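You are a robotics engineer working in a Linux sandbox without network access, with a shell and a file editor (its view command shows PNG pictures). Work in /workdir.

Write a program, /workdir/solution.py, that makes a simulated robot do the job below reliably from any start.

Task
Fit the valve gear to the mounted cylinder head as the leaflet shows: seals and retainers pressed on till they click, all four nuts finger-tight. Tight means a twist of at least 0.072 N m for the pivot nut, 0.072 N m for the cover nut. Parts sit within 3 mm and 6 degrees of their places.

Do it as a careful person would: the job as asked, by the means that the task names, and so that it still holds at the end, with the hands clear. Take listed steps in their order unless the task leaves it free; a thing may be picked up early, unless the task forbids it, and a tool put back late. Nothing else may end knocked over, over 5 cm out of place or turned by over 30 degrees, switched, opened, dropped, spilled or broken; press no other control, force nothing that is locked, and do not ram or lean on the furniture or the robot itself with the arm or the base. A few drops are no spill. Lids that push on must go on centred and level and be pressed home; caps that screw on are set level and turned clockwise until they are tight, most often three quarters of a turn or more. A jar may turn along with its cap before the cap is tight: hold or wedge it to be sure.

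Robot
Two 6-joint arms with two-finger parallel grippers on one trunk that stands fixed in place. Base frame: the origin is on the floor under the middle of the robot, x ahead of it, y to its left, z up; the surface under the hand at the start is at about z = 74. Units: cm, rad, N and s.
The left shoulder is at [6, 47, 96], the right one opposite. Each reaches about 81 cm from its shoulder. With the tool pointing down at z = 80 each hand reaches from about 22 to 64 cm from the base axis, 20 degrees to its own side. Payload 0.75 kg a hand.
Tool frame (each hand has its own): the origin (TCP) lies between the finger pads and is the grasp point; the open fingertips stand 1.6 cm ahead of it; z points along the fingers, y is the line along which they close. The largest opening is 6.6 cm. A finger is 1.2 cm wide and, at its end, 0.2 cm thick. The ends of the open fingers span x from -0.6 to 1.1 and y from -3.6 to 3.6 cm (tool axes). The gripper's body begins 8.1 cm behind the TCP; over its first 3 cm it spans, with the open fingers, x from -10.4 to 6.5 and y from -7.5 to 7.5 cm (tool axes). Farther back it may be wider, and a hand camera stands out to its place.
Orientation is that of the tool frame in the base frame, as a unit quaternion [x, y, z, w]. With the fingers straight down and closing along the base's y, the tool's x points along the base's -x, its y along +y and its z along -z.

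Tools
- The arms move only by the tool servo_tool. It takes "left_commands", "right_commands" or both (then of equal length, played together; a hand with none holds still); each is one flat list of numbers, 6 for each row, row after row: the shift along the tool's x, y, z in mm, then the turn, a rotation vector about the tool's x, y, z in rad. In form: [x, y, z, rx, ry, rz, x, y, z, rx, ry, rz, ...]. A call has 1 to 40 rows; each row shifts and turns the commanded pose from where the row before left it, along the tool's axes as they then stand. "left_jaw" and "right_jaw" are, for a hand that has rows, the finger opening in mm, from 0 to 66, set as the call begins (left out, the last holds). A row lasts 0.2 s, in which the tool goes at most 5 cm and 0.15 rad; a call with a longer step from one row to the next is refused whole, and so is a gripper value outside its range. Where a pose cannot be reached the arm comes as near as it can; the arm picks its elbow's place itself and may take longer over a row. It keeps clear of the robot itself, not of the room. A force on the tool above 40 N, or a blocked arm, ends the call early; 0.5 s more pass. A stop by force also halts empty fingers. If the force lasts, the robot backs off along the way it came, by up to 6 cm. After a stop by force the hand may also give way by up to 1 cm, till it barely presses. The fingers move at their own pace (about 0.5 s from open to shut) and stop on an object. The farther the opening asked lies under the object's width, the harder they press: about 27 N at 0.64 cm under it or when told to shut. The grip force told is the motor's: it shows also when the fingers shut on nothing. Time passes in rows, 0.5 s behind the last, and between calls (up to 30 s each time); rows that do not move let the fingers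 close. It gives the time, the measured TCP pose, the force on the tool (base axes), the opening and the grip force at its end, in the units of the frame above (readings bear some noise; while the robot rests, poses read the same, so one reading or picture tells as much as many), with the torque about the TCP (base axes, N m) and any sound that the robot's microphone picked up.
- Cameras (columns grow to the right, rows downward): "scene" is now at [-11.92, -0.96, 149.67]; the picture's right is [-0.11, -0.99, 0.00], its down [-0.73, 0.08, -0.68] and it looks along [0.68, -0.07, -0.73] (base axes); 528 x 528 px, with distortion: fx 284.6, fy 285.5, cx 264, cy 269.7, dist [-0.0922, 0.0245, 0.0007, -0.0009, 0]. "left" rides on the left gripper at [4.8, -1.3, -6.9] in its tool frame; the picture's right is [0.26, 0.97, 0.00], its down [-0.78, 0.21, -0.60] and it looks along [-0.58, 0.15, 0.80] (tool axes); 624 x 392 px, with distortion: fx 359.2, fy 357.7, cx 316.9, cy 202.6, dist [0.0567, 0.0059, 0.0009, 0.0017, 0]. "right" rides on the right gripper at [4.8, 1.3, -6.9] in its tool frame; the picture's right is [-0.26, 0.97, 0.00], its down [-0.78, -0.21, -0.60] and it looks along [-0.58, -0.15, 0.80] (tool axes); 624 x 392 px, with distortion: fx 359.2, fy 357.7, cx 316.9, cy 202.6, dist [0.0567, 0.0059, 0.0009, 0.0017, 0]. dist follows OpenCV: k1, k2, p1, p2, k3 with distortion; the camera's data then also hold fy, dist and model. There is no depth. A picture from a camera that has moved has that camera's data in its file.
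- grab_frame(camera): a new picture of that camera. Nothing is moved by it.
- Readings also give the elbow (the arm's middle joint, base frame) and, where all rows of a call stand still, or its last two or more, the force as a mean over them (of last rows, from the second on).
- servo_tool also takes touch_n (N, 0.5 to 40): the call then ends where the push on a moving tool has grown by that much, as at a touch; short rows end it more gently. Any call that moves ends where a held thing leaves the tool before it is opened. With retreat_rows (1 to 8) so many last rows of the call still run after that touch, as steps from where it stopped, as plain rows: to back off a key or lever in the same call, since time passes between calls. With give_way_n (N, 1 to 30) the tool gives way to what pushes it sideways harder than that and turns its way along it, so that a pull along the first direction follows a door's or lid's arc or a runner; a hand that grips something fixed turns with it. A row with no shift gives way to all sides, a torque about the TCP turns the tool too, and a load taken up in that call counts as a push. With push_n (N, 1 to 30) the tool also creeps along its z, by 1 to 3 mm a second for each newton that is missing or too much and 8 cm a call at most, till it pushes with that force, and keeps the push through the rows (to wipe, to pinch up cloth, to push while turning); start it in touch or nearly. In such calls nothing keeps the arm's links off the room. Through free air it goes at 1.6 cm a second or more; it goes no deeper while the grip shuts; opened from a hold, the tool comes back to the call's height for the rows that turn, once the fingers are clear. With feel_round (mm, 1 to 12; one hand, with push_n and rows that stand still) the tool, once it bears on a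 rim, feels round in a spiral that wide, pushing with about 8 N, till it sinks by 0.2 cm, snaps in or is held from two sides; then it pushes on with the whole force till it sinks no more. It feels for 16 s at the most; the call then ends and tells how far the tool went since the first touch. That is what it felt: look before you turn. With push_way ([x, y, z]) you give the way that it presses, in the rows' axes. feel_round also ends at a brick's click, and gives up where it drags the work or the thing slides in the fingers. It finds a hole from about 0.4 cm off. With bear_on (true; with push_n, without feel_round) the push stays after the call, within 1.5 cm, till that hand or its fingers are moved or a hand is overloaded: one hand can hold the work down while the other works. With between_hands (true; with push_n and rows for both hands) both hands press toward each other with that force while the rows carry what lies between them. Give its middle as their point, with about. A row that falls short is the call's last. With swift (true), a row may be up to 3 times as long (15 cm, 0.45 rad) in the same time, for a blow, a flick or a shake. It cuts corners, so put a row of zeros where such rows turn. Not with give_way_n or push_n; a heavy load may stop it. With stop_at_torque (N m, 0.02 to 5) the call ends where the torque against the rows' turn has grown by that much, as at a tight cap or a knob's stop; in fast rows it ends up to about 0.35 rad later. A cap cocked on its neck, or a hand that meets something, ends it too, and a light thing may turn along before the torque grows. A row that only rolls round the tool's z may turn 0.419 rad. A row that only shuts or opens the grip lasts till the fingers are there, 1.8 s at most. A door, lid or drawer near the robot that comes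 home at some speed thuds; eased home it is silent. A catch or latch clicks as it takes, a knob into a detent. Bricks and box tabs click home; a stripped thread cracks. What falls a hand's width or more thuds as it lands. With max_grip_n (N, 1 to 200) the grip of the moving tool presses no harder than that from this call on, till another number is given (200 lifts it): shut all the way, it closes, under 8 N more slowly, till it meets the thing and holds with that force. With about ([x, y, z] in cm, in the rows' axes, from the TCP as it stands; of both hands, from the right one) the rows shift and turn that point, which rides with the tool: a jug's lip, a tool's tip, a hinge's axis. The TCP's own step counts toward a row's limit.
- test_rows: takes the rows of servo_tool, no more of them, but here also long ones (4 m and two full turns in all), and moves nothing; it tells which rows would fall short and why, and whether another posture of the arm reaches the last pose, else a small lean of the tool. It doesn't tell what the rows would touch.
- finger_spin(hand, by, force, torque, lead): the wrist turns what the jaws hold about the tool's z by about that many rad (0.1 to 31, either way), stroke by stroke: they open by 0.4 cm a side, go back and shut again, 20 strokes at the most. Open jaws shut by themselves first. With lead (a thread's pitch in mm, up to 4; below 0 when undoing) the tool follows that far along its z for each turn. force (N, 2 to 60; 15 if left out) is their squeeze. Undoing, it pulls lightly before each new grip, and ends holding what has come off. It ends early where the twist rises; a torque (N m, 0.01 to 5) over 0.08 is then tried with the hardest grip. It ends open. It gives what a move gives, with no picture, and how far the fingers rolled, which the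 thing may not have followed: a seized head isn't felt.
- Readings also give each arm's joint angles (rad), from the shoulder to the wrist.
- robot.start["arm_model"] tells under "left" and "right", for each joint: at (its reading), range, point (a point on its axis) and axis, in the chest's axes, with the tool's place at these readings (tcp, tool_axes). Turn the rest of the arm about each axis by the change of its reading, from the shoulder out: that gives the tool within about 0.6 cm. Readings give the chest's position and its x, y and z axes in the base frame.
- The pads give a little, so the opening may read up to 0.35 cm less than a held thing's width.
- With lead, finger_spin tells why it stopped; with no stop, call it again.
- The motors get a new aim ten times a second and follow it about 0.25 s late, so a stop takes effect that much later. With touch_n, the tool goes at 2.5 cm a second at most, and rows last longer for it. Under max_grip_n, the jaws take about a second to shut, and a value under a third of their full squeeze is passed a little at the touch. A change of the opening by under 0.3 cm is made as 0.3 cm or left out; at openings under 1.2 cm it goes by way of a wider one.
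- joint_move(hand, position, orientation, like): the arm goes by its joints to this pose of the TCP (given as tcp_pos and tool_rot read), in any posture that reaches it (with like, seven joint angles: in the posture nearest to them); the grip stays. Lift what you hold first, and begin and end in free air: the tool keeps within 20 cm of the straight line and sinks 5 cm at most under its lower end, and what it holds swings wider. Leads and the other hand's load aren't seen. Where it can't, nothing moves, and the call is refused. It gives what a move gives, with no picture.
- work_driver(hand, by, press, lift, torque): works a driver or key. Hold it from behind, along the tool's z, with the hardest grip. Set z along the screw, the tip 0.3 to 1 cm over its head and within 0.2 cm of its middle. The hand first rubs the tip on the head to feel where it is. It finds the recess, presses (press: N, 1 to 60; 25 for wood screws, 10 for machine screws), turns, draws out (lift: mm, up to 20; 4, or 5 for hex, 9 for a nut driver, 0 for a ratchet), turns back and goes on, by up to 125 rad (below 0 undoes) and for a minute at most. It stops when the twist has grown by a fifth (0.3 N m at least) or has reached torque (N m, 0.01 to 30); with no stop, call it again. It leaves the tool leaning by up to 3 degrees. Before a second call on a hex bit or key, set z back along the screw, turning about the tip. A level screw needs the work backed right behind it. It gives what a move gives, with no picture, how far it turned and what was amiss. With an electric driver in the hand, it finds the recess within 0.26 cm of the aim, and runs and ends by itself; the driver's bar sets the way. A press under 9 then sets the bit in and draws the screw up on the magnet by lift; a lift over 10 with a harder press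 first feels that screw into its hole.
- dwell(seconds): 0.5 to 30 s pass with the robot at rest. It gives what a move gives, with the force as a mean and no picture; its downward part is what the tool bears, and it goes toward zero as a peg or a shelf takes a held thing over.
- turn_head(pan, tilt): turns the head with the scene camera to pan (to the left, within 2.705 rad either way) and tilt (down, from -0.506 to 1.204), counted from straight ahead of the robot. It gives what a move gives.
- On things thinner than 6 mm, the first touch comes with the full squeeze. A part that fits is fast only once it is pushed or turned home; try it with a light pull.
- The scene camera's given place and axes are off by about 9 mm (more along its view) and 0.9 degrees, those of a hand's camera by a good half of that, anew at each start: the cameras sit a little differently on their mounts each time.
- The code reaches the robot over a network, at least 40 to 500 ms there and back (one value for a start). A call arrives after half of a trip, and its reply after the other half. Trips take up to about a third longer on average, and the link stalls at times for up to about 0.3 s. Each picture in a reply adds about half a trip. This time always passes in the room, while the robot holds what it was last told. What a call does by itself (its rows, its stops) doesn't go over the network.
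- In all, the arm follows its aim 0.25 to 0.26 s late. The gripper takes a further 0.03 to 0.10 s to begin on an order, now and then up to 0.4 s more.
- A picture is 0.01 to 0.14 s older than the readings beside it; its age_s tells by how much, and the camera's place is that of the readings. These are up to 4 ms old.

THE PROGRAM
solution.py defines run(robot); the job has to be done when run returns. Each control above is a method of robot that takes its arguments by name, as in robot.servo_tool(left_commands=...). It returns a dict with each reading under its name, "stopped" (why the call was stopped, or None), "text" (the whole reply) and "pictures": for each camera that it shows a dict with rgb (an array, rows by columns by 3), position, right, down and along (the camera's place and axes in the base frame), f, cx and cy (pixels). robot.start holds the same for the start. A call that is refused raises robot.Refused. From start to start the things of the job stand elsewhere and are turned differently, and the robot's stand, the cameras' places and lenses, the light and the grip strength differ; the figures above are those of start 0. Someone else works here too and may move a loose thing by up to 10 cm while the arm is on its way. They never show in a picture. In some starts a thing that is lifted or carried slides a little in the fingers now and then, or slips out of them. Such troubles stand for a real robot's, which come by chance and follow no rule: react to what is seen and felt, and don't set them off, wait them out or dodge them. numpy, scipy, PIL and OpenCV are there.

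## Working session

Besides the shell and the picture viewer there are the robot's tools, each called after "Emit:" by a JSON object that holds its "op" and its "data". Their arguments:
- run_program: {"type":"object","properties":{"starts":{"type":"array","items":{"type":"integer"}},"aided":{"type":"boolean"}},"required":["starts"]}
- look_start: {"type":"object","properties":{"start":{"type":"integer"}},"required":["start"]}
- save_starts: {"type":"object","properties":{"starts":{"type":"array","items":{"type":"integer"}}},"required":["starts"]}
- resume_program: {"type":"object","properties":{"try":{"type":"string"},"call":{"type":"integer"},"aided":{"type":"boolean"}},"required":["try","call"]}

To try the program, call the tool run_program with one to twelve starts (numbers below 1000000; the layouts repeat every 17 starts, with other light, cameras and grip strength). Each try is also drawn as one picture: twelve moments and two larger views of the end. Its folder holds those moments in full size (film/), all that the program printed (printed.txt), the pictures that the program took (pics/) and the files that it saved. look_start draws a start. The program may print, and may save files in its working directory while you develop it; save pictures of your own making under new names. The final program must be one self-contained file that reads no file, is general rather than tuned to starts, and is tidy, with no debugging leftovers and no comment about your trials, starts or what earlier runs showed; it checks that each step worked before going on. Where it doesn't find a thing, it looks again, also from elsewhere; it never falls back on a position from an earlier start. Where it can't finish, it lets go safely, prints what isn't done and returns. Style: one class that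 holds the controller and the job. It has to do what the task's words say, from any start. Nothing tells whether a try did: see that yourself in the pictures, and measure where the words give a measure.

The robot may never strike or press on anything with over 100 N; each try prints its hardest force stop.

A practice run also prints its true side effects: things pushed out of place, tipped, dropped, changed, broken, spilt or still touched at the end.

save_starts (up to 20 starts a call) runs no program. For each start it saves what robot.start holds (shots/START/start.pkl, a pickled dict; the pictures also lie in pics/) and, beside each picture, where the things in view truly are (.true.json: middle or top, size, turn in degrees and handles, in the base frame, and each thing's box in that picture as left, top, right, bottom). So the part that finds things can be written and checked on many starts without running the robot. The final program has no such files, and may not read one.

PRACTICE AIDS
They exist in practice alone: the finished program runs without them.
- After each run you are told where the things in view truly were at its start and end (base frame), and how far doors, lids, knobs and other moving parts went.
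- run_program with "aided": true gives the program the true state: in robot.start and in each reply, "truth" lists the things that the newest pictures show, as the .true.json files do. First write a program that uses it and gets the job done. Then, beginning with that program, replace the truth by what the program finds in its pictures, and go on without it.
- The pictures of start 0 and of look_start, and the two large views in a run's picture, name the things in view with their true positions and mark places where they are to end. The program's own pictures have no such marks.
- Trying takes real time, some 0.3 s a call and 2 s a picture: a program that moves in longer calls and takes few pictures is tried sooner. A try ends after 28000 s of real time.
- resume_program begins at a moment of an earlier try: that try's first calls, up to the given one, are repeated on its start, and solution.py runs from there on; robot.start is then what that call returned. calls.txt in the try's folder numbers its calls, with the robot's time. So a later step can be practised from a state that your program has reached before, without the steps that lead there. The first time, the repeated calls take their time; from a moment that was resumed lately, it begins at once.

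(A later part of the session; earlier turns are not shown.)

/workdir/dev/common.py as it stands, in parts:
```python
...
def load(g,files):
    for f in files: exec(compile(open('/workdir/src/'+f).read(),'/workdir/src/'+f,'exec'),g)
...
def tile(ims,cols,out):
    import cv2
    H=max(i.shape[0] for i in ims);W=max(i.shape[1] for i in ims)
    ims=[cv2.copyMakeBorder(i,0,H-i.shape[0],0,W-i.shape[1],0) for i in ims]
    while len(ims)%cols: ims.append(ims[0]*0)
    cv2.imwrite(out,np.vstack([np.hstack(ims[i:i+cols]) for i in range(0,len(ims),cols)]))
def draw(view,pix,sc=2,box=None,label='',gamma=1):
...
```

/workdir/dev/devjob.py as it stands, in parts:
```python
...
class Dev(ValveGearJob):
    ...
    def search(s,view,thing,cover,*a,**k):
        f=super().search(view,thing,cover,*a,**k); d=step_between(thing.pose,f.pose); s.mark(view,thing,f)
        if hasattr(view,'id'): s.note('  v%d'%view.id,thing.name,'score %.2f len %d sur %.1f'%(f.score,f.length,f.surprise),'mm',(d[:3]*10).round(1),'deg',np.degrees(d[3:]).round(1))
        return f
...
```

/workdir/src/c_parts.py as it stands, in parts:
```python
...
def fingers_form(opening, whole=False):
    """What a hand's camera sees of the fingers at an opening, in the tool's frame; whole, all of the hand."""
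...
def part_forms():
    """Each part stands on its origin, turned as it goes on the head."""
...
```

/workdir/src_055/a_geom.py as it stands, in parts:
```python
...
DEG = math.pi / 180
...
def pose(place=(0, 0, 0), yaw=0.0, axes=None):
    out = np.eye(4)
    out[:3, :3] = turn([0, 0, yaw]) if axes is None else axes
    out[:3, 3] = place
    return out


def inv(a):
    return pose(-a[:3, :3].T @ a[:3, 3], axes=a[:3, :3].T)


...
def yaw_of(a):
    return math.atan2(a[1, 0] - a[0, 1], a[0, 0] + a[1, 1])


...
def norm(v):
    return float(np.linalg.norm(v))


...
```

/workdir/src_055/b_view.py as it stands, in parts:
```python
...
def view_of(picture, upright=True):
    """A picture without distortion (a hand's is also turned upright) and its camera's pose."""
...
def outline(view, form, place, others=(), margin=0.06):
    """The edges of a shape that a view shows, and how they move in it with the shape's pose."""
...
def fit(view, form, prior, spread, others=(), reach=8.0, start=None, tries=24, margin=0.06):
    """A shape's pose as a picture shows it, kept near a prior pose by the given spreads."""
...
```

```bash
cd /workdir && sed -n 130,259p src/c_parts.py
```

```text
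TOPPLED = {"seal": (90,), "spring": (90,), "retainer": (180, 90), "plate": (180, 153, -153), "rod": (90,),
           "rocker": (90, -90, 180), "pivot nut": (90,), "cover nut": (180, 105)}
TWO_ENDED = ("seal", "spring", "rod", "pivot nut")


def stances_of(name, form, toppled):
    """The poses in which a thing can lie on the bench, with its middle over the origin."""
    stances = []
    for angle in (0,) * (name != "rod") + TOPPLED.get(name, ()) * toppled:
        axes = turn([angle * DEG, 0, 0])
        height = 0.5 * (name == "gasket") - (form.corners @ axes[2]).min()
        stances.append(pose([*-(axes @ form.centre)[:2], height], axes=axes))
    return stances


def middle_of(thing):
    return apply(thing.pose, thing.form.centre)


def has_toppled(thing):
    return not thing.seat and lean_of(thing.pose) > 1


def grips_of(name):
    """Where a part is taken: (x, y, height of the fingertips, heading of the hand, width, cost)."""
    both = (0, math.pi)
    if name == "plate":
        along = [(1.6, 0.7, 0, 0.0), (1.6, 0.7, math.pi, 0.0), (2.55, 0.9, 0, 0.3), (2.85, 1.2, 0, 1.0), (3.05, 1.35, 0, 2.5)]
        across = [(0.0, 0.7, 0.0), (0.55, 1.15, 1.0)]
        return ([(x, 0, z, way, 1.34, cost) for x, z, way, cost in along]
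                + [(1.6, y * side, z, side * math.pi / 2, 2.33, cost) for y, z, cost in across for side in (1, -1)])
    if name == "rocker":
        return [(0, 0, 0.22, way + swerve, 1.7, 3 * abs(swerve)) for way in both for swerve in (0, -15 * DEG, 15 * DEG)]
    if name == "gasket":
        corners = [(side * 3.0 + 1.6 * math.cos(a), -3.1 + 1.6 * math.sin(a), a + math.pi / 2)
                   for side, angles in ((1, (-15, -45, -75)), (-1, (-105, -135, -165))) for a in np.array(angles) * DEG]
        sides = [(x, -4.76, 0.0) for x in (-2.3, 2.3)] + [(-4.66, y, math.pi / 2) for y in (-2.3, 0, 2.3)]
        return [(x, y, -0.1, heading + way, 0.67, cost) for spots, cost in ((sides, 0.0), (corners, 0.4))
                for x, y, heading in spots for way in both]
    if name == "cover":
        return [(x, 0, 6.1, way, 2.2, 0.3 * abs(x)) for x in (-1.8, 0, 1.8) for way in both]
    height, width = {"seal": (0.25, 1.3), "spring": (1.9, 2.3), "retainer": (0.28, 2.4), "rod": (9.0, 0.6),
                     "pivot nut": (0.35, 1.4), "cover nut": (0.42, 1.3)}[name]
    return [(0, 0, height, 30 * DEG, width, 0.0)]


def pinches_of(name):
    """Where a toppled part can be pinched: (point, the line along which the fingers close, width)."""
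    if name == "rocker":
        return [([0, 0, 0.45], level(math.pi / 2), 1.7), ([0, 0, 0.45], UP, 0.9)]
    if name == "plate":
        return [([1.11, 0, 0.1], level(0), 4.3)]
    height, width = {"seal": (0.45, 1.3), "spring": (1.5, 2.3), "retainer": (0.68, 2.4), "pivot nut": (0.6, 1.6),
                     "cover nut": (0.45, 1.65)}[name]
    return [([0, 0, height], level(angle * DEG), width) for angle in range(0, 180, 20)]


def hand_pose(spot, heading, tilt, over):
    """The tool's pose with its fingertips at the spot."""
    axes = tool_axes(heading, tilt, over)
    return pose(np.array(spot, float) - 1.6 * axes[:, 2], axes=axes)


def pressing_pose(spot, head, axes, z):
    """The tool's pose with its fingertips' lowest corners on a part that stands at this height over its seat."""
    corner = np.array([np.clip(-4 * axes[2, 0], -0.5, 0.5), 0, 1.6])
    return pose(apply(head, [*spot.place[:2, 3], z + PRESSED[spot.name][0]]) - axes @ corner, axes=axes)


def stroke_pose(spot, head, z, heading, tilt, over):
    """The tool's pose for turning a nut that stands at z: low on its flats, yet clear of what lies under them."""
    floor = spot.place[2, 3] + 0.1 if spot.name == "pivot nut" else z
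    middle = apply(head, [*spot.place[:2, 3], max(z + 0.2, floor + 0.42 + 0.35 * math.sin(tilt))])
    return hand_pose(middle + 0.56 * math.sin(tilt) * level(heading), heading, tilt, over)


def seat(name, base, x, y, z, gates, leave, sway=0.0):
    """A part's place on a base, the heights at which it meets a stud's tip, a step or a hole, and where to let go.

    Where the camera cannot line the part up well, the hand sways by so much on the way down.
    """
    return Record(name=name, base=base, place=pose([x, y, z]), gates=gates, entry=gates[0], leave=leave, sway=sway,
                  period=0 if "nut" in name else PERIOD[name], part=None, efforts=0, done=False)


def assembly(head):
    """The leaflet's seats in their order."""
    pair, one = (2.2, -2.2), (0,)
    steps = [("seal", -2.3, pair, 8.9, [12.3], 11.7), ("spring", -2.3, pair, 8.4, [12.3], 8.9),
             ("retainer", -2.3, pair, 11.1, [12.3], 11.7), ("plate", 0.4, one, 9.3, [14.0, 12.14], 9.6),
             ("rod", 2.8, pair, 1.5, [9.5, 8.4], 2.0), ("rocker", 0.4, pair, 12.14, [14.0], 12.3),
             ("pivot nut", 0.4, pair, 13.05, [14.0], 13.8), ("gasket", 0, one, 9.3, [16.0], 9.6),
             ("cover", 0, one, 9.5, [16.0], 9.7), ("cover nut", 0, (5.7, -5.7), 15.1, [16.0], 15.8)]
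    return [seat(name, head, x, y, *heights) for name, x, ys, *heights in steps for y in ys]


SQUEEZE = {"gasket": 6.0}
WATCHED = ("rod", "gasket")  # these go on under the eyes of both hands
EARS = np.array([[0, 5.7, 0], [0, -5.7, 0]])
PITCH = 0.125
FIRST_TURN = 48 * DEG  # a nut is turned so far on its stud before it is let go
AWKWARD = 7.5  # a part that costs more to take is first pushed to a better place

# The parts that click home: their height, and the opening at which both fingertips stand on them.
PRESSED = {"seal": (0.9, 0.92), "retainer": (0.9, 1.3)}

# Each tint's range of greenness, blueness and brightness against the bench.
TINTS = {"green": ((0.22, 9), (0.2, 9), (-9, 9)), "blue": ((-0.25, 0.2), (0.68, 9), (-9, 9)),
         "red": ((-9, -0.2), (-9, 9), (-9, 9)), "brass": ((0.075, 0.3), (-9, 0.5), (-0.9, 9)),
         "steel": ((-0.05, 0.07), (0.17, 0.7), (-0.9, 9)), "black": ((-0.12, 0.15), (-0.1, 0.7), (-9, -0.7)),
         "cork": ((-0.06, 0.1), (-0.6, -0.04), (0.1, 9)), "wood": ((-0.04, 0.09), (-0.15, 0.17), (0.1, 9)),
         "bench": ((-0.05, 0.05), (-0.17, 0.17), (-0.8, 0.35))}

# What can be found on the bench: its tint, the least share of it that has the tint, and how well its edges usually fit.
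LOOKS = {"cover": ("red", 0.5, 0.68), "gasket": ("cork", 0.25, 0.88), "sticks": ("wood", 0.3, 0.8),
         "rack": ("wood", 0.25, 0.78), "plate": ("brass", 0.5, 0.87), "rocker": ("steel", 0.35, 0.69),
         "spring": ("blue", 0.4, 0.77), "retainer": ("steel", 0.7, 0.73), "cover nut": ("brass", 0.3, 0.77),
         "pivot nut": ("black", 0.18, 0.86), "seal": ("green", 0.3, 0.79), "rod": ("steel", 0.4, 0.8)}
SURE, SEEN = 0.72, 0.67  # what a find needs on the bench, and on its seat
BIG = ("cover", "gasket", "sticks", "rack")
SMALL = [name for name in LOOKS if name not in BIG]

# The solids, with their tints, that tell which way round a thing lies.
MARKS = {"cover": [(3, "steel")], "rocker": [(4, "brass")], "gasket": [(1, "cork"), (2, "cork")]}


def usual_score(name, place):
    """How well a thing's edges usually fit; black or thin ones show fewer of them when they lie on their side."""
    dim = name in ("pivot nut", "rod") and lean_of(place) > 1
    return (LOOKS[name][2] if name in LOOKS else 0.68) * (0.82 if dim else 1)
```

```bash
cd /workdir && for r in runs/055_*; do echo -n "$r: "; grep -h "INSPECT.* rocker" $r/log.txt | sed -E 's/.*yaw (-?[0-9]+) tilt ([0-9]+) (True|False) TRUE.*yaw (-?[0-9]+) tilt ([0-9]+).*/\1|\4/' | tr '\n' ' '; echo; done
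```

```text
runs/055_start133: -2|-1 1|0 -4|-1 1|0 
runs/055_start134: -2|0 -1|-1 3|2 -5|-4 -2|-4 
runs/055_start135: 1|0 1|0 1|0 -6|-4 -4|-4 -4|-2 -3|-2 
runs/055_start139: -3|-1 1|1 2|2 -3|-2 
runs/055_start140: 3|1 1|0 -0|1 8|7 5|7 4|6 3|4 
runs/055_start141: -2|0 -4|-3 4|2 4|2 -1|-3 
runs/055_start142: 1|0 0|0 2|1 -1|0 
runs/055_start145: 0|0 3|1 1|2 -3|-5 
runs/055_start146: -2|-1 -2|0 -0|0 9|7 8|7 8|6 7|6 3|5 
runs/055_start148: -0|-2 1|0 -1|-4 2|1 
runs/055_start149: 1|0 1|-1 1|-1 -1|-3 
runs/055_start155: -1|0 1|-1 3|3 -1|0 
```

```bash
cd /workdir && cat dev/common.py | head -60; sed -n 60,209p src/b_view.py
```

```text
import sys,glob,pickle,json
import numpy as np
np.set_printoptions(precision=2,suppress=True,linewidth=200)
def load(g,files):
    for f in files: exec(compile(open('/workdir/src/'+f).read(),'/workdir/src/'+f,'exec'),g)
def shots_of(run): return pickle.load(open(glob.glob(f'/workdir/runs/{run}*')[0]+'/log.pkl','rb'))
def tile(ims,cols,out):
    import cv2
    H=max(i.shape[0] for i in ims);W=max(i.shape[1] for i in ims)
    ims=[cv2.copyMakeBorder(i,0,H-i.shape[0],0,W-i.shape[1],0) for i in ims]
    while len(ims)%cols: ims.append(ims[0]*0)
    cv2.imwrite(out,np.vstack([np.hstack(ims[i:i+cols]) for i in range(0,len(ims),cols)]))
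def draw(view,pix,sc=2,box=None,label='',gamma=1):
    import cv2
    if box is None: box=(0,0,*view.size)
    x0,y0,x1,y1=[int(v) for v in box]; x0=max(x0,0);y0=max(y0,0)
    im=((view.rgb[y0:y1,x0:x1,::-1]/255)**gamma*255).astype(np.uint8); im=cv2.resize(im,None,fx=sc,fy=sc,interpolation=cv2.INTER_CUBIC)
    cols=[(0,0,255),(0,200,0),(255,0,0),(255,0,255),(0,200,255)]
    for k,P in enumerate(pix):
        for u,v in P:
            a,b=int(round((u-x0+.5)*sc-.5)),int(round((v-y0+.5)*sc-.5))
            if 0<=a<im.shape[1]-1 and 0<=b<im.shape[0]-1: im[b:b+(2 if sc>2.5 else 1),a:a+(2 if sc>2.5 else 1)]=cols[k%5]
    cv2.putText(im,label,(4,14),0,.45,(0,255,255),1)
    return im
    """The edges of a shape that a view shows, and how they move in it with the shape's pose."""
    to_eye = apply(inv(place), view.pose[:3, 3]) - form.points
    rim = np.sum(to_eye * form.first, 1) * np.sum(to_eye * form.second, 1) < 0
    index = np.flatnonzero(rim | form.crease)
    index = index[sees(view, apply(place, form.points[index]), [(form, place), *others], margin)]
    points, steps = apply(place, form.points[index]), form.steps[index] @ place[:3, :3].T
    along = project(view, points + steps / 2) - project(view, points - steps / 2)
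    weights = np.minimum(np.linalg.norm(along, axis=1) / 4, 1) * np.where(rim[index], 1.0, 0.6)
    normals = unit(along)[:, ::-1] * [1, -1]
    local = apply(inv(view.pose), points)
    rate = np.c_[normals, -np.sum(normals * local[:, :2], 1) / local[:, 2]] * view.f / local[:, 2:]
    rate = rate @ view.pose[:3, :3].T
    return Record(index=index, pixels=project(view, points), along=unit(along), normals=normals, weights=weights,
                  jacobian=np.c_[rate, np.cross(points - place[:3, 3], rate)])


def edges_near(view, edge, reach, keep=5):
    """For each sample of an outline, where the picture has edges along its normal, and how clear they are."""
    offsets = np.arange(-reach - 1, reach + 1.01, 0.5)
    lines = edge.pixels[:, None] + edge.normals[:, None] * offsets[:, None]
    profile = np.mean([colours(view, lines + edge.along[:, None] * side) for side in (-1.3, 0, 1.3)], 0)
    slope = np.linalg.norm(profile[:, 2:] - profile[:, :-2], axis=2)
    left, mid, right = slope[:, :-2], slope[:, 1:-1], slope[:, 2:]
    clear = mid / (1.6 + 0.03 * profile[:, 2:-2].mean(2))
    clear = np.where((mid > left) & (mid >= right), clear ** 2 / (1 + clear ** 2), 0)
    spots = offsets[2:-2] + 0.25 * ((left - right) / np.minimum(left - 2 * mid + right, -1e-6)).clip(-1, 1)
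    best = np.argsort(-mid * (clear > 0), 1)[:, :keep]
    strength = np.take_along_axis(mid, best, 1)
    return (np.take_along_axis(spots, best, 1),
            np.take_along_axis(clear, best, 1) * (strength / np.maximum(strength[:, :1], 1e-6)) ** 0.25)


def match(spots, clear, moved, width):
    """Each sample's share of belief in the edges near it, their mean offset, and its best agreement."""
    belief = clear * np.exp(-0.5 * ((spots - moved[..., None]) / width) ** 2)
    total = belief.sum(-1)
    return total / (total + 0.25), np.sum(belief * spots, -1) / (total + 1e-12), belief.max(-1)


def fit(view, form, prior, spread, others=(), reach=8.0, start=None, tries=24, margin=0.06):
    """A shape's pose as a picture shows it, kept near a prior pose by the given spreads."""
    spread = np.asarray(spread, float)
    cover = np.diag(spread ** 2) if spread.ndim == 1 else spread
    stiffness, place = np.linalg.inv(cover), prior if start is None else start
    for width_of_search in (reach, min(reach, 4.0), 2.5):
        edge = outline(view, form, place, others, margin)
        length = edge.weights.sum()
        if length < 3:
            return Record(pose=prior, measured=prior, score=0.0, length=0.0, info=np.zeros((6, 6)), surprise=0.0)
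        spots, clear = edges_near(view, edge, width_of_search + 1)
        jacobian, home = edge.jacobian, step_between(place, prior)
        weights = edge.weights * min(0.6, 60 / length)
        motion = jacobian.T @ (jacobian * edge.weights[:, None]) / length
        root = np.linalg.cholesky(np.linalg.inv(stiffness + motion * 10 / width_of_search ** 2))
        steps = np.vstack([np.zeros(6), np.random.default_rng(0).normal(size=(tries - 1, 6)) @ root.T])
        for width in np.repeat(np.geomspace(max(width_of_search / 3.5, 0.9), 0.7, 5), 2):
            share, target, _ = match(spots, clear, steps @ jacobian.T, width)
            weighted = jacobian * (share * weights / width ** 2)[..., None]
            info = weighted.transpose(0, 2, 1) @ jacobian
            pull = np.einsum("hni,hn->hi", weighted, target) + stiffness @ home
            steps = np.linalg.solve(info + stiffness, pull[..., None])[..., 0]
        agree = match(spots, clear, steps @ jacobian.T, 0.9)[2]
        best = np.argmax(agree @ weights - 0.25 * np.sum((steps - home) @ stiffness * (steps - home), 1))
        place, tries = nudged(place, steps[best]), 1
    away = step_between(prior, place)
    unbiased = nudged(place, np.linalg.solve(info[best] + 0.3 * stiffness, stiffness @ away))
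    return Record(pose=place, measured=unbiased, score=float(agree[best] @ edge.weights / length), length=length,
                  info=info[best], surprise=math.sqrt(away @ stiffness @ away))


def slopes_of(view):
    """At half size, how clearly the picture has an edge at each pixel, for eight directions."""
    if view.slopes is None:
        across, down = (cv2.Sobel(view.smooth, cv2.CV_32F, *order, scale=1 / 8) for order in ((1, 0), (0, 1)))
        floor, view.slopes = 2.5 + 0.04 * view.smooth.mean(2), []
        for angle in np.arange(8) * math.pi / 8:
            normal = np.sum((across * math.cos(angle) + down * math.sin(angle)) ** 2, 2)
            skew = np.sum((down * math.cos(angle) - across * math.sin(angle)) ** 2, 2)
            slope = cv2.dilate(normal / (normal + 6 * skew + floor ** 2), np.ones((3, 3)))
            slope = cv2.GaussianBlur(slope, (0, 0), 1.2)
            view.slopes.append(cv2.resize(slope - cv2.blur(slope, (21, 21)) * 0.7, None, fx=0.5, fy=0.5,
                                          interpolation=cv2.INTER_AREA))
    return view.slopes


def sweep(view, form, places, reach, others=(), keep=4):
    """The poses, each shifted across the view by up to reach pixels, at which the edges agree best."""
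    half, found, out = int(reach / 2) + 1, [], []
    padded = [np.pad(slope, half + 1) for slope in slopes_of(view)]
    for place in places:
        edge = outline(view, form, place, others)
        total = np.zeros((2 * half + 1, 2 * half + 1), np.float32)
        bins = np.round(np.arctan2(edge.normals[:, 1], edge.normals[:, 0]) * 8 / math.pi).astype(int) % 8
        for (u, v), k, weight in zip(np.round((edge.pixels - 0.5) / 2).astype(int) + 1, bins, edge.weights):
            total += padded[k][v:v + 2 * half + 1, u:u + 2 * half + 1] * weight
        total /= edge.weights.sum() + 5
        peaks = np.argwhere(total == cv2.dilate(total, np.ones((5, 5))))
        for v, u in peaks[np.argsort(-total[peaks[:, 0], peaks[:, 1]])[:2]]:
            found.append((total[v, u], place, 2.0 * np.array([u - half, v - half])))
    for _, place, shift in sorted(found, key=lambda item: -item[0])[:keep]:
        eye, middle = view.pose[:3, 3], apply(place, form.centre)
        swing = turn(np.cross(unit(middle - eye), unit(rays_of(view, project(view, middle) + shift))))
        out.append(pose(eye - swing @ eye, axes=swing) @ place)
    return out


def mask_of(view, form, place, grow=0.0):
    """The pixels that a shape covers."""
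    mask, corners = np.zeros(view.valid.shape, bool), project(view, apply(place, form.corners))
    pad = 2 + grow * view.f / max(norm(apply(place, form.centre) - view.pose[:3, 3]) - form.radius, 3)
    (u0, v0), (u1, v1) = (np.clip(p, 0, view.size).astype(int) for p in (corners.min(0) - pad, corners.max(0) + pad))
    if u1 > u0 and v1 > v0:
        step = 2 if form.radius > 4 else 1
        pixels = np.stack(np.meshgrid(np.arange(u0, u1, step), np.arange(v0, v1, step)), -1)
        eye, back = view.pose[:3, 3], inv(place)
        hit = hides(form, apply(back, eye), apply(back, eye + 99 * rays_of(view, pixels.reshape(-1, 2))), grow)
        mask[v0:v1, u0:u1] = np.kron(hit.reshape(pixels.shape[:2]), np.ones((step, step), bool))[:v1 - v0, :u1 - u0]
    return mask


def explained(view, edge, region):
    """The share of the picture's edges within a region that lie on an outline."""
    across, down = (cv2.Sobel(view.smooth, cv2.CV_32F, *order, scale=1 / 8) for order in ((1, 0), (0, 1)))
    slope = np.sum(across ** 2 + down ** 2, 2) / (1.6 + 0.03 * view.smooth.mean(2)) ** 2
    clear, lines = (slope / (1 + slope)) ** 2 * region, np.zeros(region.shape, np.uint8)
    half = edge.along * (4.7 * edge.weights[:, None]).clip(0.7, 2.8)
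    cv2.polylines(lines, list(np.round(np.stack([edge.pixels - half, edge.pixels + half], 1)).astype(np.int32)), False, 1, 5)
    return clear[lines > 0].sum() / (clear.sum() + 1e-6)


def hues_of(rgb, against):
    """Greenness, blueness and brightness of colours against another."""
    logs = np.log((rgb + 8) / (against + 8))
    blue = logs[..., 2] - logs[..., 0]
    return logs[..., 1] - logs[..., 0] - 0.38 * blue, blue, logs.mean(-1)


def tints_of(view, bench):
    """For each tint, the pixels that have it, given roughly the bench's colour in this picture."""
    green, blue, _ = hues_of(view.smooth, bench)
    plain = np.where((view.open & (np.abs(green) < 0.07) & (np.abs(blue) < 0.3))[..., None], view.smooth, bench)
    hues = hues_of(view.smooth, cv2.medianBlur(np.round(plain).astype(np.uint8), 91).astype(np.float32))
    tints = {name: np.all([(value > low) & (value < high) for value, (low, high) in zip(hues, ranges)], 0)
             for name, ranges in TINTS.items()}
    tints["brass"] |= view.smooth.min(2) > 235
    return tints


def swell(mask, pixels):
    return cv2.dilate(mask.astype(np.uint8), cv2.getStructuringElement(cv2.MORPH_ELLIPSE, (2 * pixels + 1,) * 2)) > 0
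```

```bash
cd /workdir && grep -n "rocker" src/c_parts.py | head; grep -h "INSPECT.* rocker" runs/055_start148/log.txt runs/055_start145/log.txt | cut -c1-200; python3 - <<'E'
import pickle,glob
d=pickle.load(open(sorted(glob.glob('/workdir/runs/055_start148/v1*.pkl'))[30],'rb'))
print(d.keys()); print([t for t in d['truth'] if 'rocker arm' in t['name']][:2])
E
```

```text
84:        "rocker": shape([post(0.85, 0, 0.89, bore=0.52), post(0.715, 0.28, 0.745, 2.4),
126:                                                 (360, ("plate", "rocker", "cover", "rack", "head", "leaflet")))
131:           "rocker": (90, -90, 180), "pivot nut": (90,), "cover nut": (180, 105)}
161:    if name == "rocker":
178:    if name == "rocker":
220:             ("rod", 2.8, pair, 1.5, [9.5, 8.4], 2.0), ("rocker", 0.4, pair, 12.14, [14.0], 12.3),
245:         "rack": ("wood", 0.25, 0.78), "plate": ("brass", 0.5, 0.87), "rocker": ("steel", 0.35, 0.69),
253:MARKS = {"cover": [(3, "steel")], "rocker": [(4, "brass")], "gasket": [(1, "cork"), (2, "cork")]}
894 #408 INSPECT v104 rocker score 0.75 sure 0.80 len 108 seat 0.80 other 0.54 [ 0.44  2.16 12.07] yaw -0 tilt 2 True TRUE [ 0.5  2.2 12.1] yaw -2 tilt 0
976 #452 INSPECT v113 rocker score 0.76 sure 0.81 len 115 seat 0.81 other 0.51 [ 0.45 -2.2  12.03] yaw 1 tilt 2 True TRUE [ 0.5 -2.2 12.1] yaw 0 tilt 0
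1268 #592 INSPECT v121 rocker score 0.74 sure 0.79 len 93 seat 0.79 other 0.55 [ 0.41  2.24 12.06] yaw -1 tilt 2 True TRUE [ 0.4  2.2 12.1] yaw -4 tilt 1
1586 #738 INSPECT v130 rocker score 0.78 sure 0.83 len 98 seat 0.83 other 0.54 [ 0.42 -2.22 11.99] yaw 2 tilt 2 True TRUE [ 0.5 -2.2 12.1] yaw 1 tilt 1
855 #391 INSPECT v99 rocker score 0.73 sure 0.78 len 122 seat 0.78 other 0.50 [ 0.45  2.21 12.08] yaw 0 tilt 2 True TRUE [ 0.5  2.2 12.1] yaw 0 tilt 0
893 #414 INSPECT v105 rocker score 0.72 sure 0.77 len 104 seat 0.77 other 0.55 [ 0.47 -2.25 12.12] yaw 3 tilt 3 True TRUE [ 0.5 -2.2 12.1] yaw 1 tilt 0
1336 #647 INSPECT v115 rocker score 0.72 sure 0.77 len 107 seat 0.77 other 0.50 [ 0.44  2.25 12.06] yaw 1 tilt 3 True TRUE [ 0.5  2.3 12.1] yaw 2 tilt 0
2020 #1027 INSPECT v127 rocker score 0.71 sure 0.76 len 94 seat 0.76 other 0.73 [ 0.45 -2.21 12.07] yaw -3 tilt 2 True TRUE [ 0.5 -2.2 12.1] yaw -5 tilt 1
dict_keys(['picture', 'hand', 'q', 'opening', 'pose', 'mount', 'truth', 'holds', 'things', 'bench'])
[{'name': 'rocker arm', 'centre': [45.5, -0.2, 86.7], 'size': [1.7, 6.3, 1.0], 'yaw': -89.0, 'tilt': 1, 'foot_top_z': [86.1, 87.2]}, {'name': 'rocker arm', 'centre': [45.4, 4.2, 86.7], 'size': [1.7, 6.3, 1.0], 'yaw': -94.0, 'tilt': 1, 'foot_top_z': [86.1, 87.2]}]
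```

```bash
cd /workdir && sed -n 82,88p src/c_parts.py && cat > /tmp/ry.py <<'E'
import os; os.environ['OMP_NUM_THREADS']='1'
exec(open('/workdir/dev/devjob.py').read())
import re
F=part_forms(); rows=[]; ims=[]
for run in sorted(glob.glob('/workdir/runs/055_*')):
    L=[l for l in open(run+'/log.txt') if 'INSPECT' in l and ' rocker ' in l]
    for l in L[2:]:
        n=int(re.search(r'INSPECT v(\d+)',l).group(1)); y=float(re.search(r'\[\s*\S+\s+(\S+)',l).group(1))
        d=pickle.load(open(run+'/v%03d.pkl'%n,'rb')); v=view_of(d['picture']); v.pose=d['pose']; v.held=[(fingers_form(round(d['opening'],2)),inv(d['mount']))]
        H=[p for nm,p in d['things'] if nm=='head'][0]
        seatp=pose([0.4,2.2*np.sign(y),12.14])
        near=[(nm,p) for nm,p in d['things'] if nm in F and norm((p-H)[:2,3])<7 and nm!='head']
        h=fit(v,F['head'],H,[.2,.2,.2,.01,.01,.01],[(F[nm],p) for nm,p in near],5); head=h.pose
        others=[(F['head'],head)]+[(F[nm],head@inv(H)@p) for nm,p in near if not(nm=='rocker' and norm((inv(H)@p-seatp)[:2,3])<1)]
        t=min([t for t in d['truth'] if t['name']=='rocker arm'],key=lambda t:norm(np.array(t['centre'][:2])-(H@seatp)[:2,3])); true=t['yaw']+90
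        out=[]
        for spread in ([.1,.1,.15,.05,.05,.1],[.04,.04,.08,.01,.01,.1],[.1,.1,.15,.005,.005,.1],[.02,.02,.03,.005,.005,.1]):
            fs=[fit(v,F['rocker'],head@seatp@pose(yaw=a*DEG),spread,others,reach=4,tries=8) for a in range(-9,10,3)]
            f=max(fs,key=lambda f:f.score); out+= [np.degrees(yaw_of(inv(head)@f.pose))-true]
            if len(out)==2: keep=f
        P=outline(v,F['rocker'],keep.pose,others).pixels; c=P.mean(0)
        ims.append(draw(v,[P],3,(c[0]-80,c[1]-55,c[0]+80,c[1]+55),'%s %d true %d err %.1f'%(run[-3:],n,true,out[1]),.8))
        rows.append(out); print(run[-3:],n,true,np.round(out,1),'%.2f'%keep.score,'head yaw %.1f'%np.degrees(yaw_of(head)))
rows=np.array(rows); print(rows.mean(0),rows.std(0),abs(rows).max(0))
o=np.argsort(-abs(rows[:,1]))[:9]; tile([ims[i] for i in o],3,'/tmp/ry.png')
E
python3 /tmp/ry.py
```

```text
        "plate": shape([prism(rounded(-1.05, 3.27, 3.3, 0.8), 0, 0.2, holes, "hs"), box(0.44, 2.77, 0.67, 0.2, 1.55)], 0.12),
        "rod": shape([post(0.3, 0.15, 10.75)], 0.2),
        "rocker": shape([post(0.85, 0, 0.89, bore=0.52), post(0.715, 0.28, 0.745, 2.4),
                         slab((-0.5, 0.67, 0.25, 0.86), (-3.21, 0.4, 0.26, 0.735), "hs"),
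                         slab((0.5, 0.66, 0.25, 0.86), (2.4, 0.6, 0.38, 0.78), "s"),
                         post(0.715, 0.745, 1.0, 2.4, top=0.46, edges="hs"), post(0.7, 0, 0.28, 2.4, bore=0.42, edges="ls")], 0.1),
        "pivot nut": shape([prism(circle(0.81, sides=6), 0, 1.2, [circle(0.405)])], 0.1),
133 175 -1.0 [-2.3  0.8  1.   1. ] 0.75 head yaw 0.5
133 184 0.0 [-0.4  0.8  0.9  0.8] 0.70 head yaw 0.4
134 190 2.0 [0.9 0.7 0.6 0.7] 0.75 head yaw 0.5
134 201 -4.0 [-1.2 -0.9 -0.8 -0.7] 0.76 head yaw 0.5
134 202 -4.0 [1.3 1.1 0.8 0.8] 0.72 head yaw 0.5
135 141 0.0 [1.1 0.7 0.5 0.7] 0.75 head yaw 0.5
135 150 -4.0 [-1.4 -1.1 -0.9 -0.7] 0.79 head yaw 0.7
135 151 -4.0 [-0.5 -0.5 -0.5 -0.5] 0.79 head yaw 0.6
135 156 -2.0 [-1.7 -1.5 -1.4 -1.3] 0.81 head yaw 0.7
135 161 -2.0 [-1.5 -1.1 -1.2 -1.1] 0.80 head yaw 0.7
139 140 2.0 [ 0.5 -0.7 -0.6 -0.6] 0.73 head yaw -0.7
139 153 -2.0 [-1.2 -1.1 -1.  -0.7] 0.71 head yaw -0.7
140 150 1.0 [-0.6 -0.5 -0.5 -0.5] 0.81 head yaw 0.9
140 159 7.0 [ 0.7 -0.5 -0.7 -0.6] 0.77 head yaw 0.8
140 160 7.0 [-1.7 -1.3 -1.2 -1.2] 0.80 head yaw 0.6
140 165 6.0 [ 0.5 -1.2 -1.1 -1. ] 0.77 head yaw 0.8
140 170 4.0 [ 1.3 -0.2 -0.4 -0.2] 0.77 head yaw 0.8
141 108 2.0 [2.3 1.4 1.1 1. ] 0.76 head yaw -0.5
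141 113 2.0 [2.  1.4 1.2 1.2] 0.75 head yaw -0.5
141 122 -3.0 [2.6 1.5 1.3 1.2] 0.72 head yaw -0.4
142 116 1.0 [1.  0.9 0.7 0.8] 0.72 head yaw -0.0
142 127 0.0 [-1.1 -0.4 -0.4 -0.2] 0.79 head yaw 0.2
145 115 2.0 [-0.6  0.3  0.4  0.3] 0.70 head yaw 0.5
145 127 -5.0 [-0.4  0.5  0.6  0.5] 0.71 head yaw 0.4
146 128 0.0 [-0.   0.9  1.   1. ] 0.74 head yaw 0.0
146 143 7.0 [1.6 0.2 0.1 0.1] 0.74 head yaw -0.1
146 144 7.0 [0.6 0.5 0.4 0.5] 0.69 head yaw -0.0
146 149 6.0 [2.  0.5 0.2 0.3] 0.74 head yaw 0.0
146 150 6.0 [0.5 0.5 0.4 0.4] 0.67 head yaw 0.1
146 155 5.0 [-1.1 -0.1  0.2  0.1] 0.74 head yaw 0.2
148 121 -4.0 [2.5 0.7 1.3 1.2] 0.73 head yaw 0.8
148 130 1.0 [-1.8 -1.3 -1.2 -1. ] 0.76 head yaw 0.7
149 120 -1.0 [ 2.5 -0.1 -0.6 -0.2] 0.77 head yaw -0.0
149 130 -3.0 [ 1.6 -0.9 -1.2 -1.1] 0.77 head yaw 0.0
155 128 3.0 [ 0.6  0.2 -0.  -0. ] 0.71 head yaw 0.4
155 137 0.0 [-1.4 -1.2 -0.9 -1. ] 0.81 head yaw 0.3
[ 0.2  -0.03 -0.05  0.  ] [1.41 0.89 0.84 0.79] [2.65 1.52 1.4  1.29]
```

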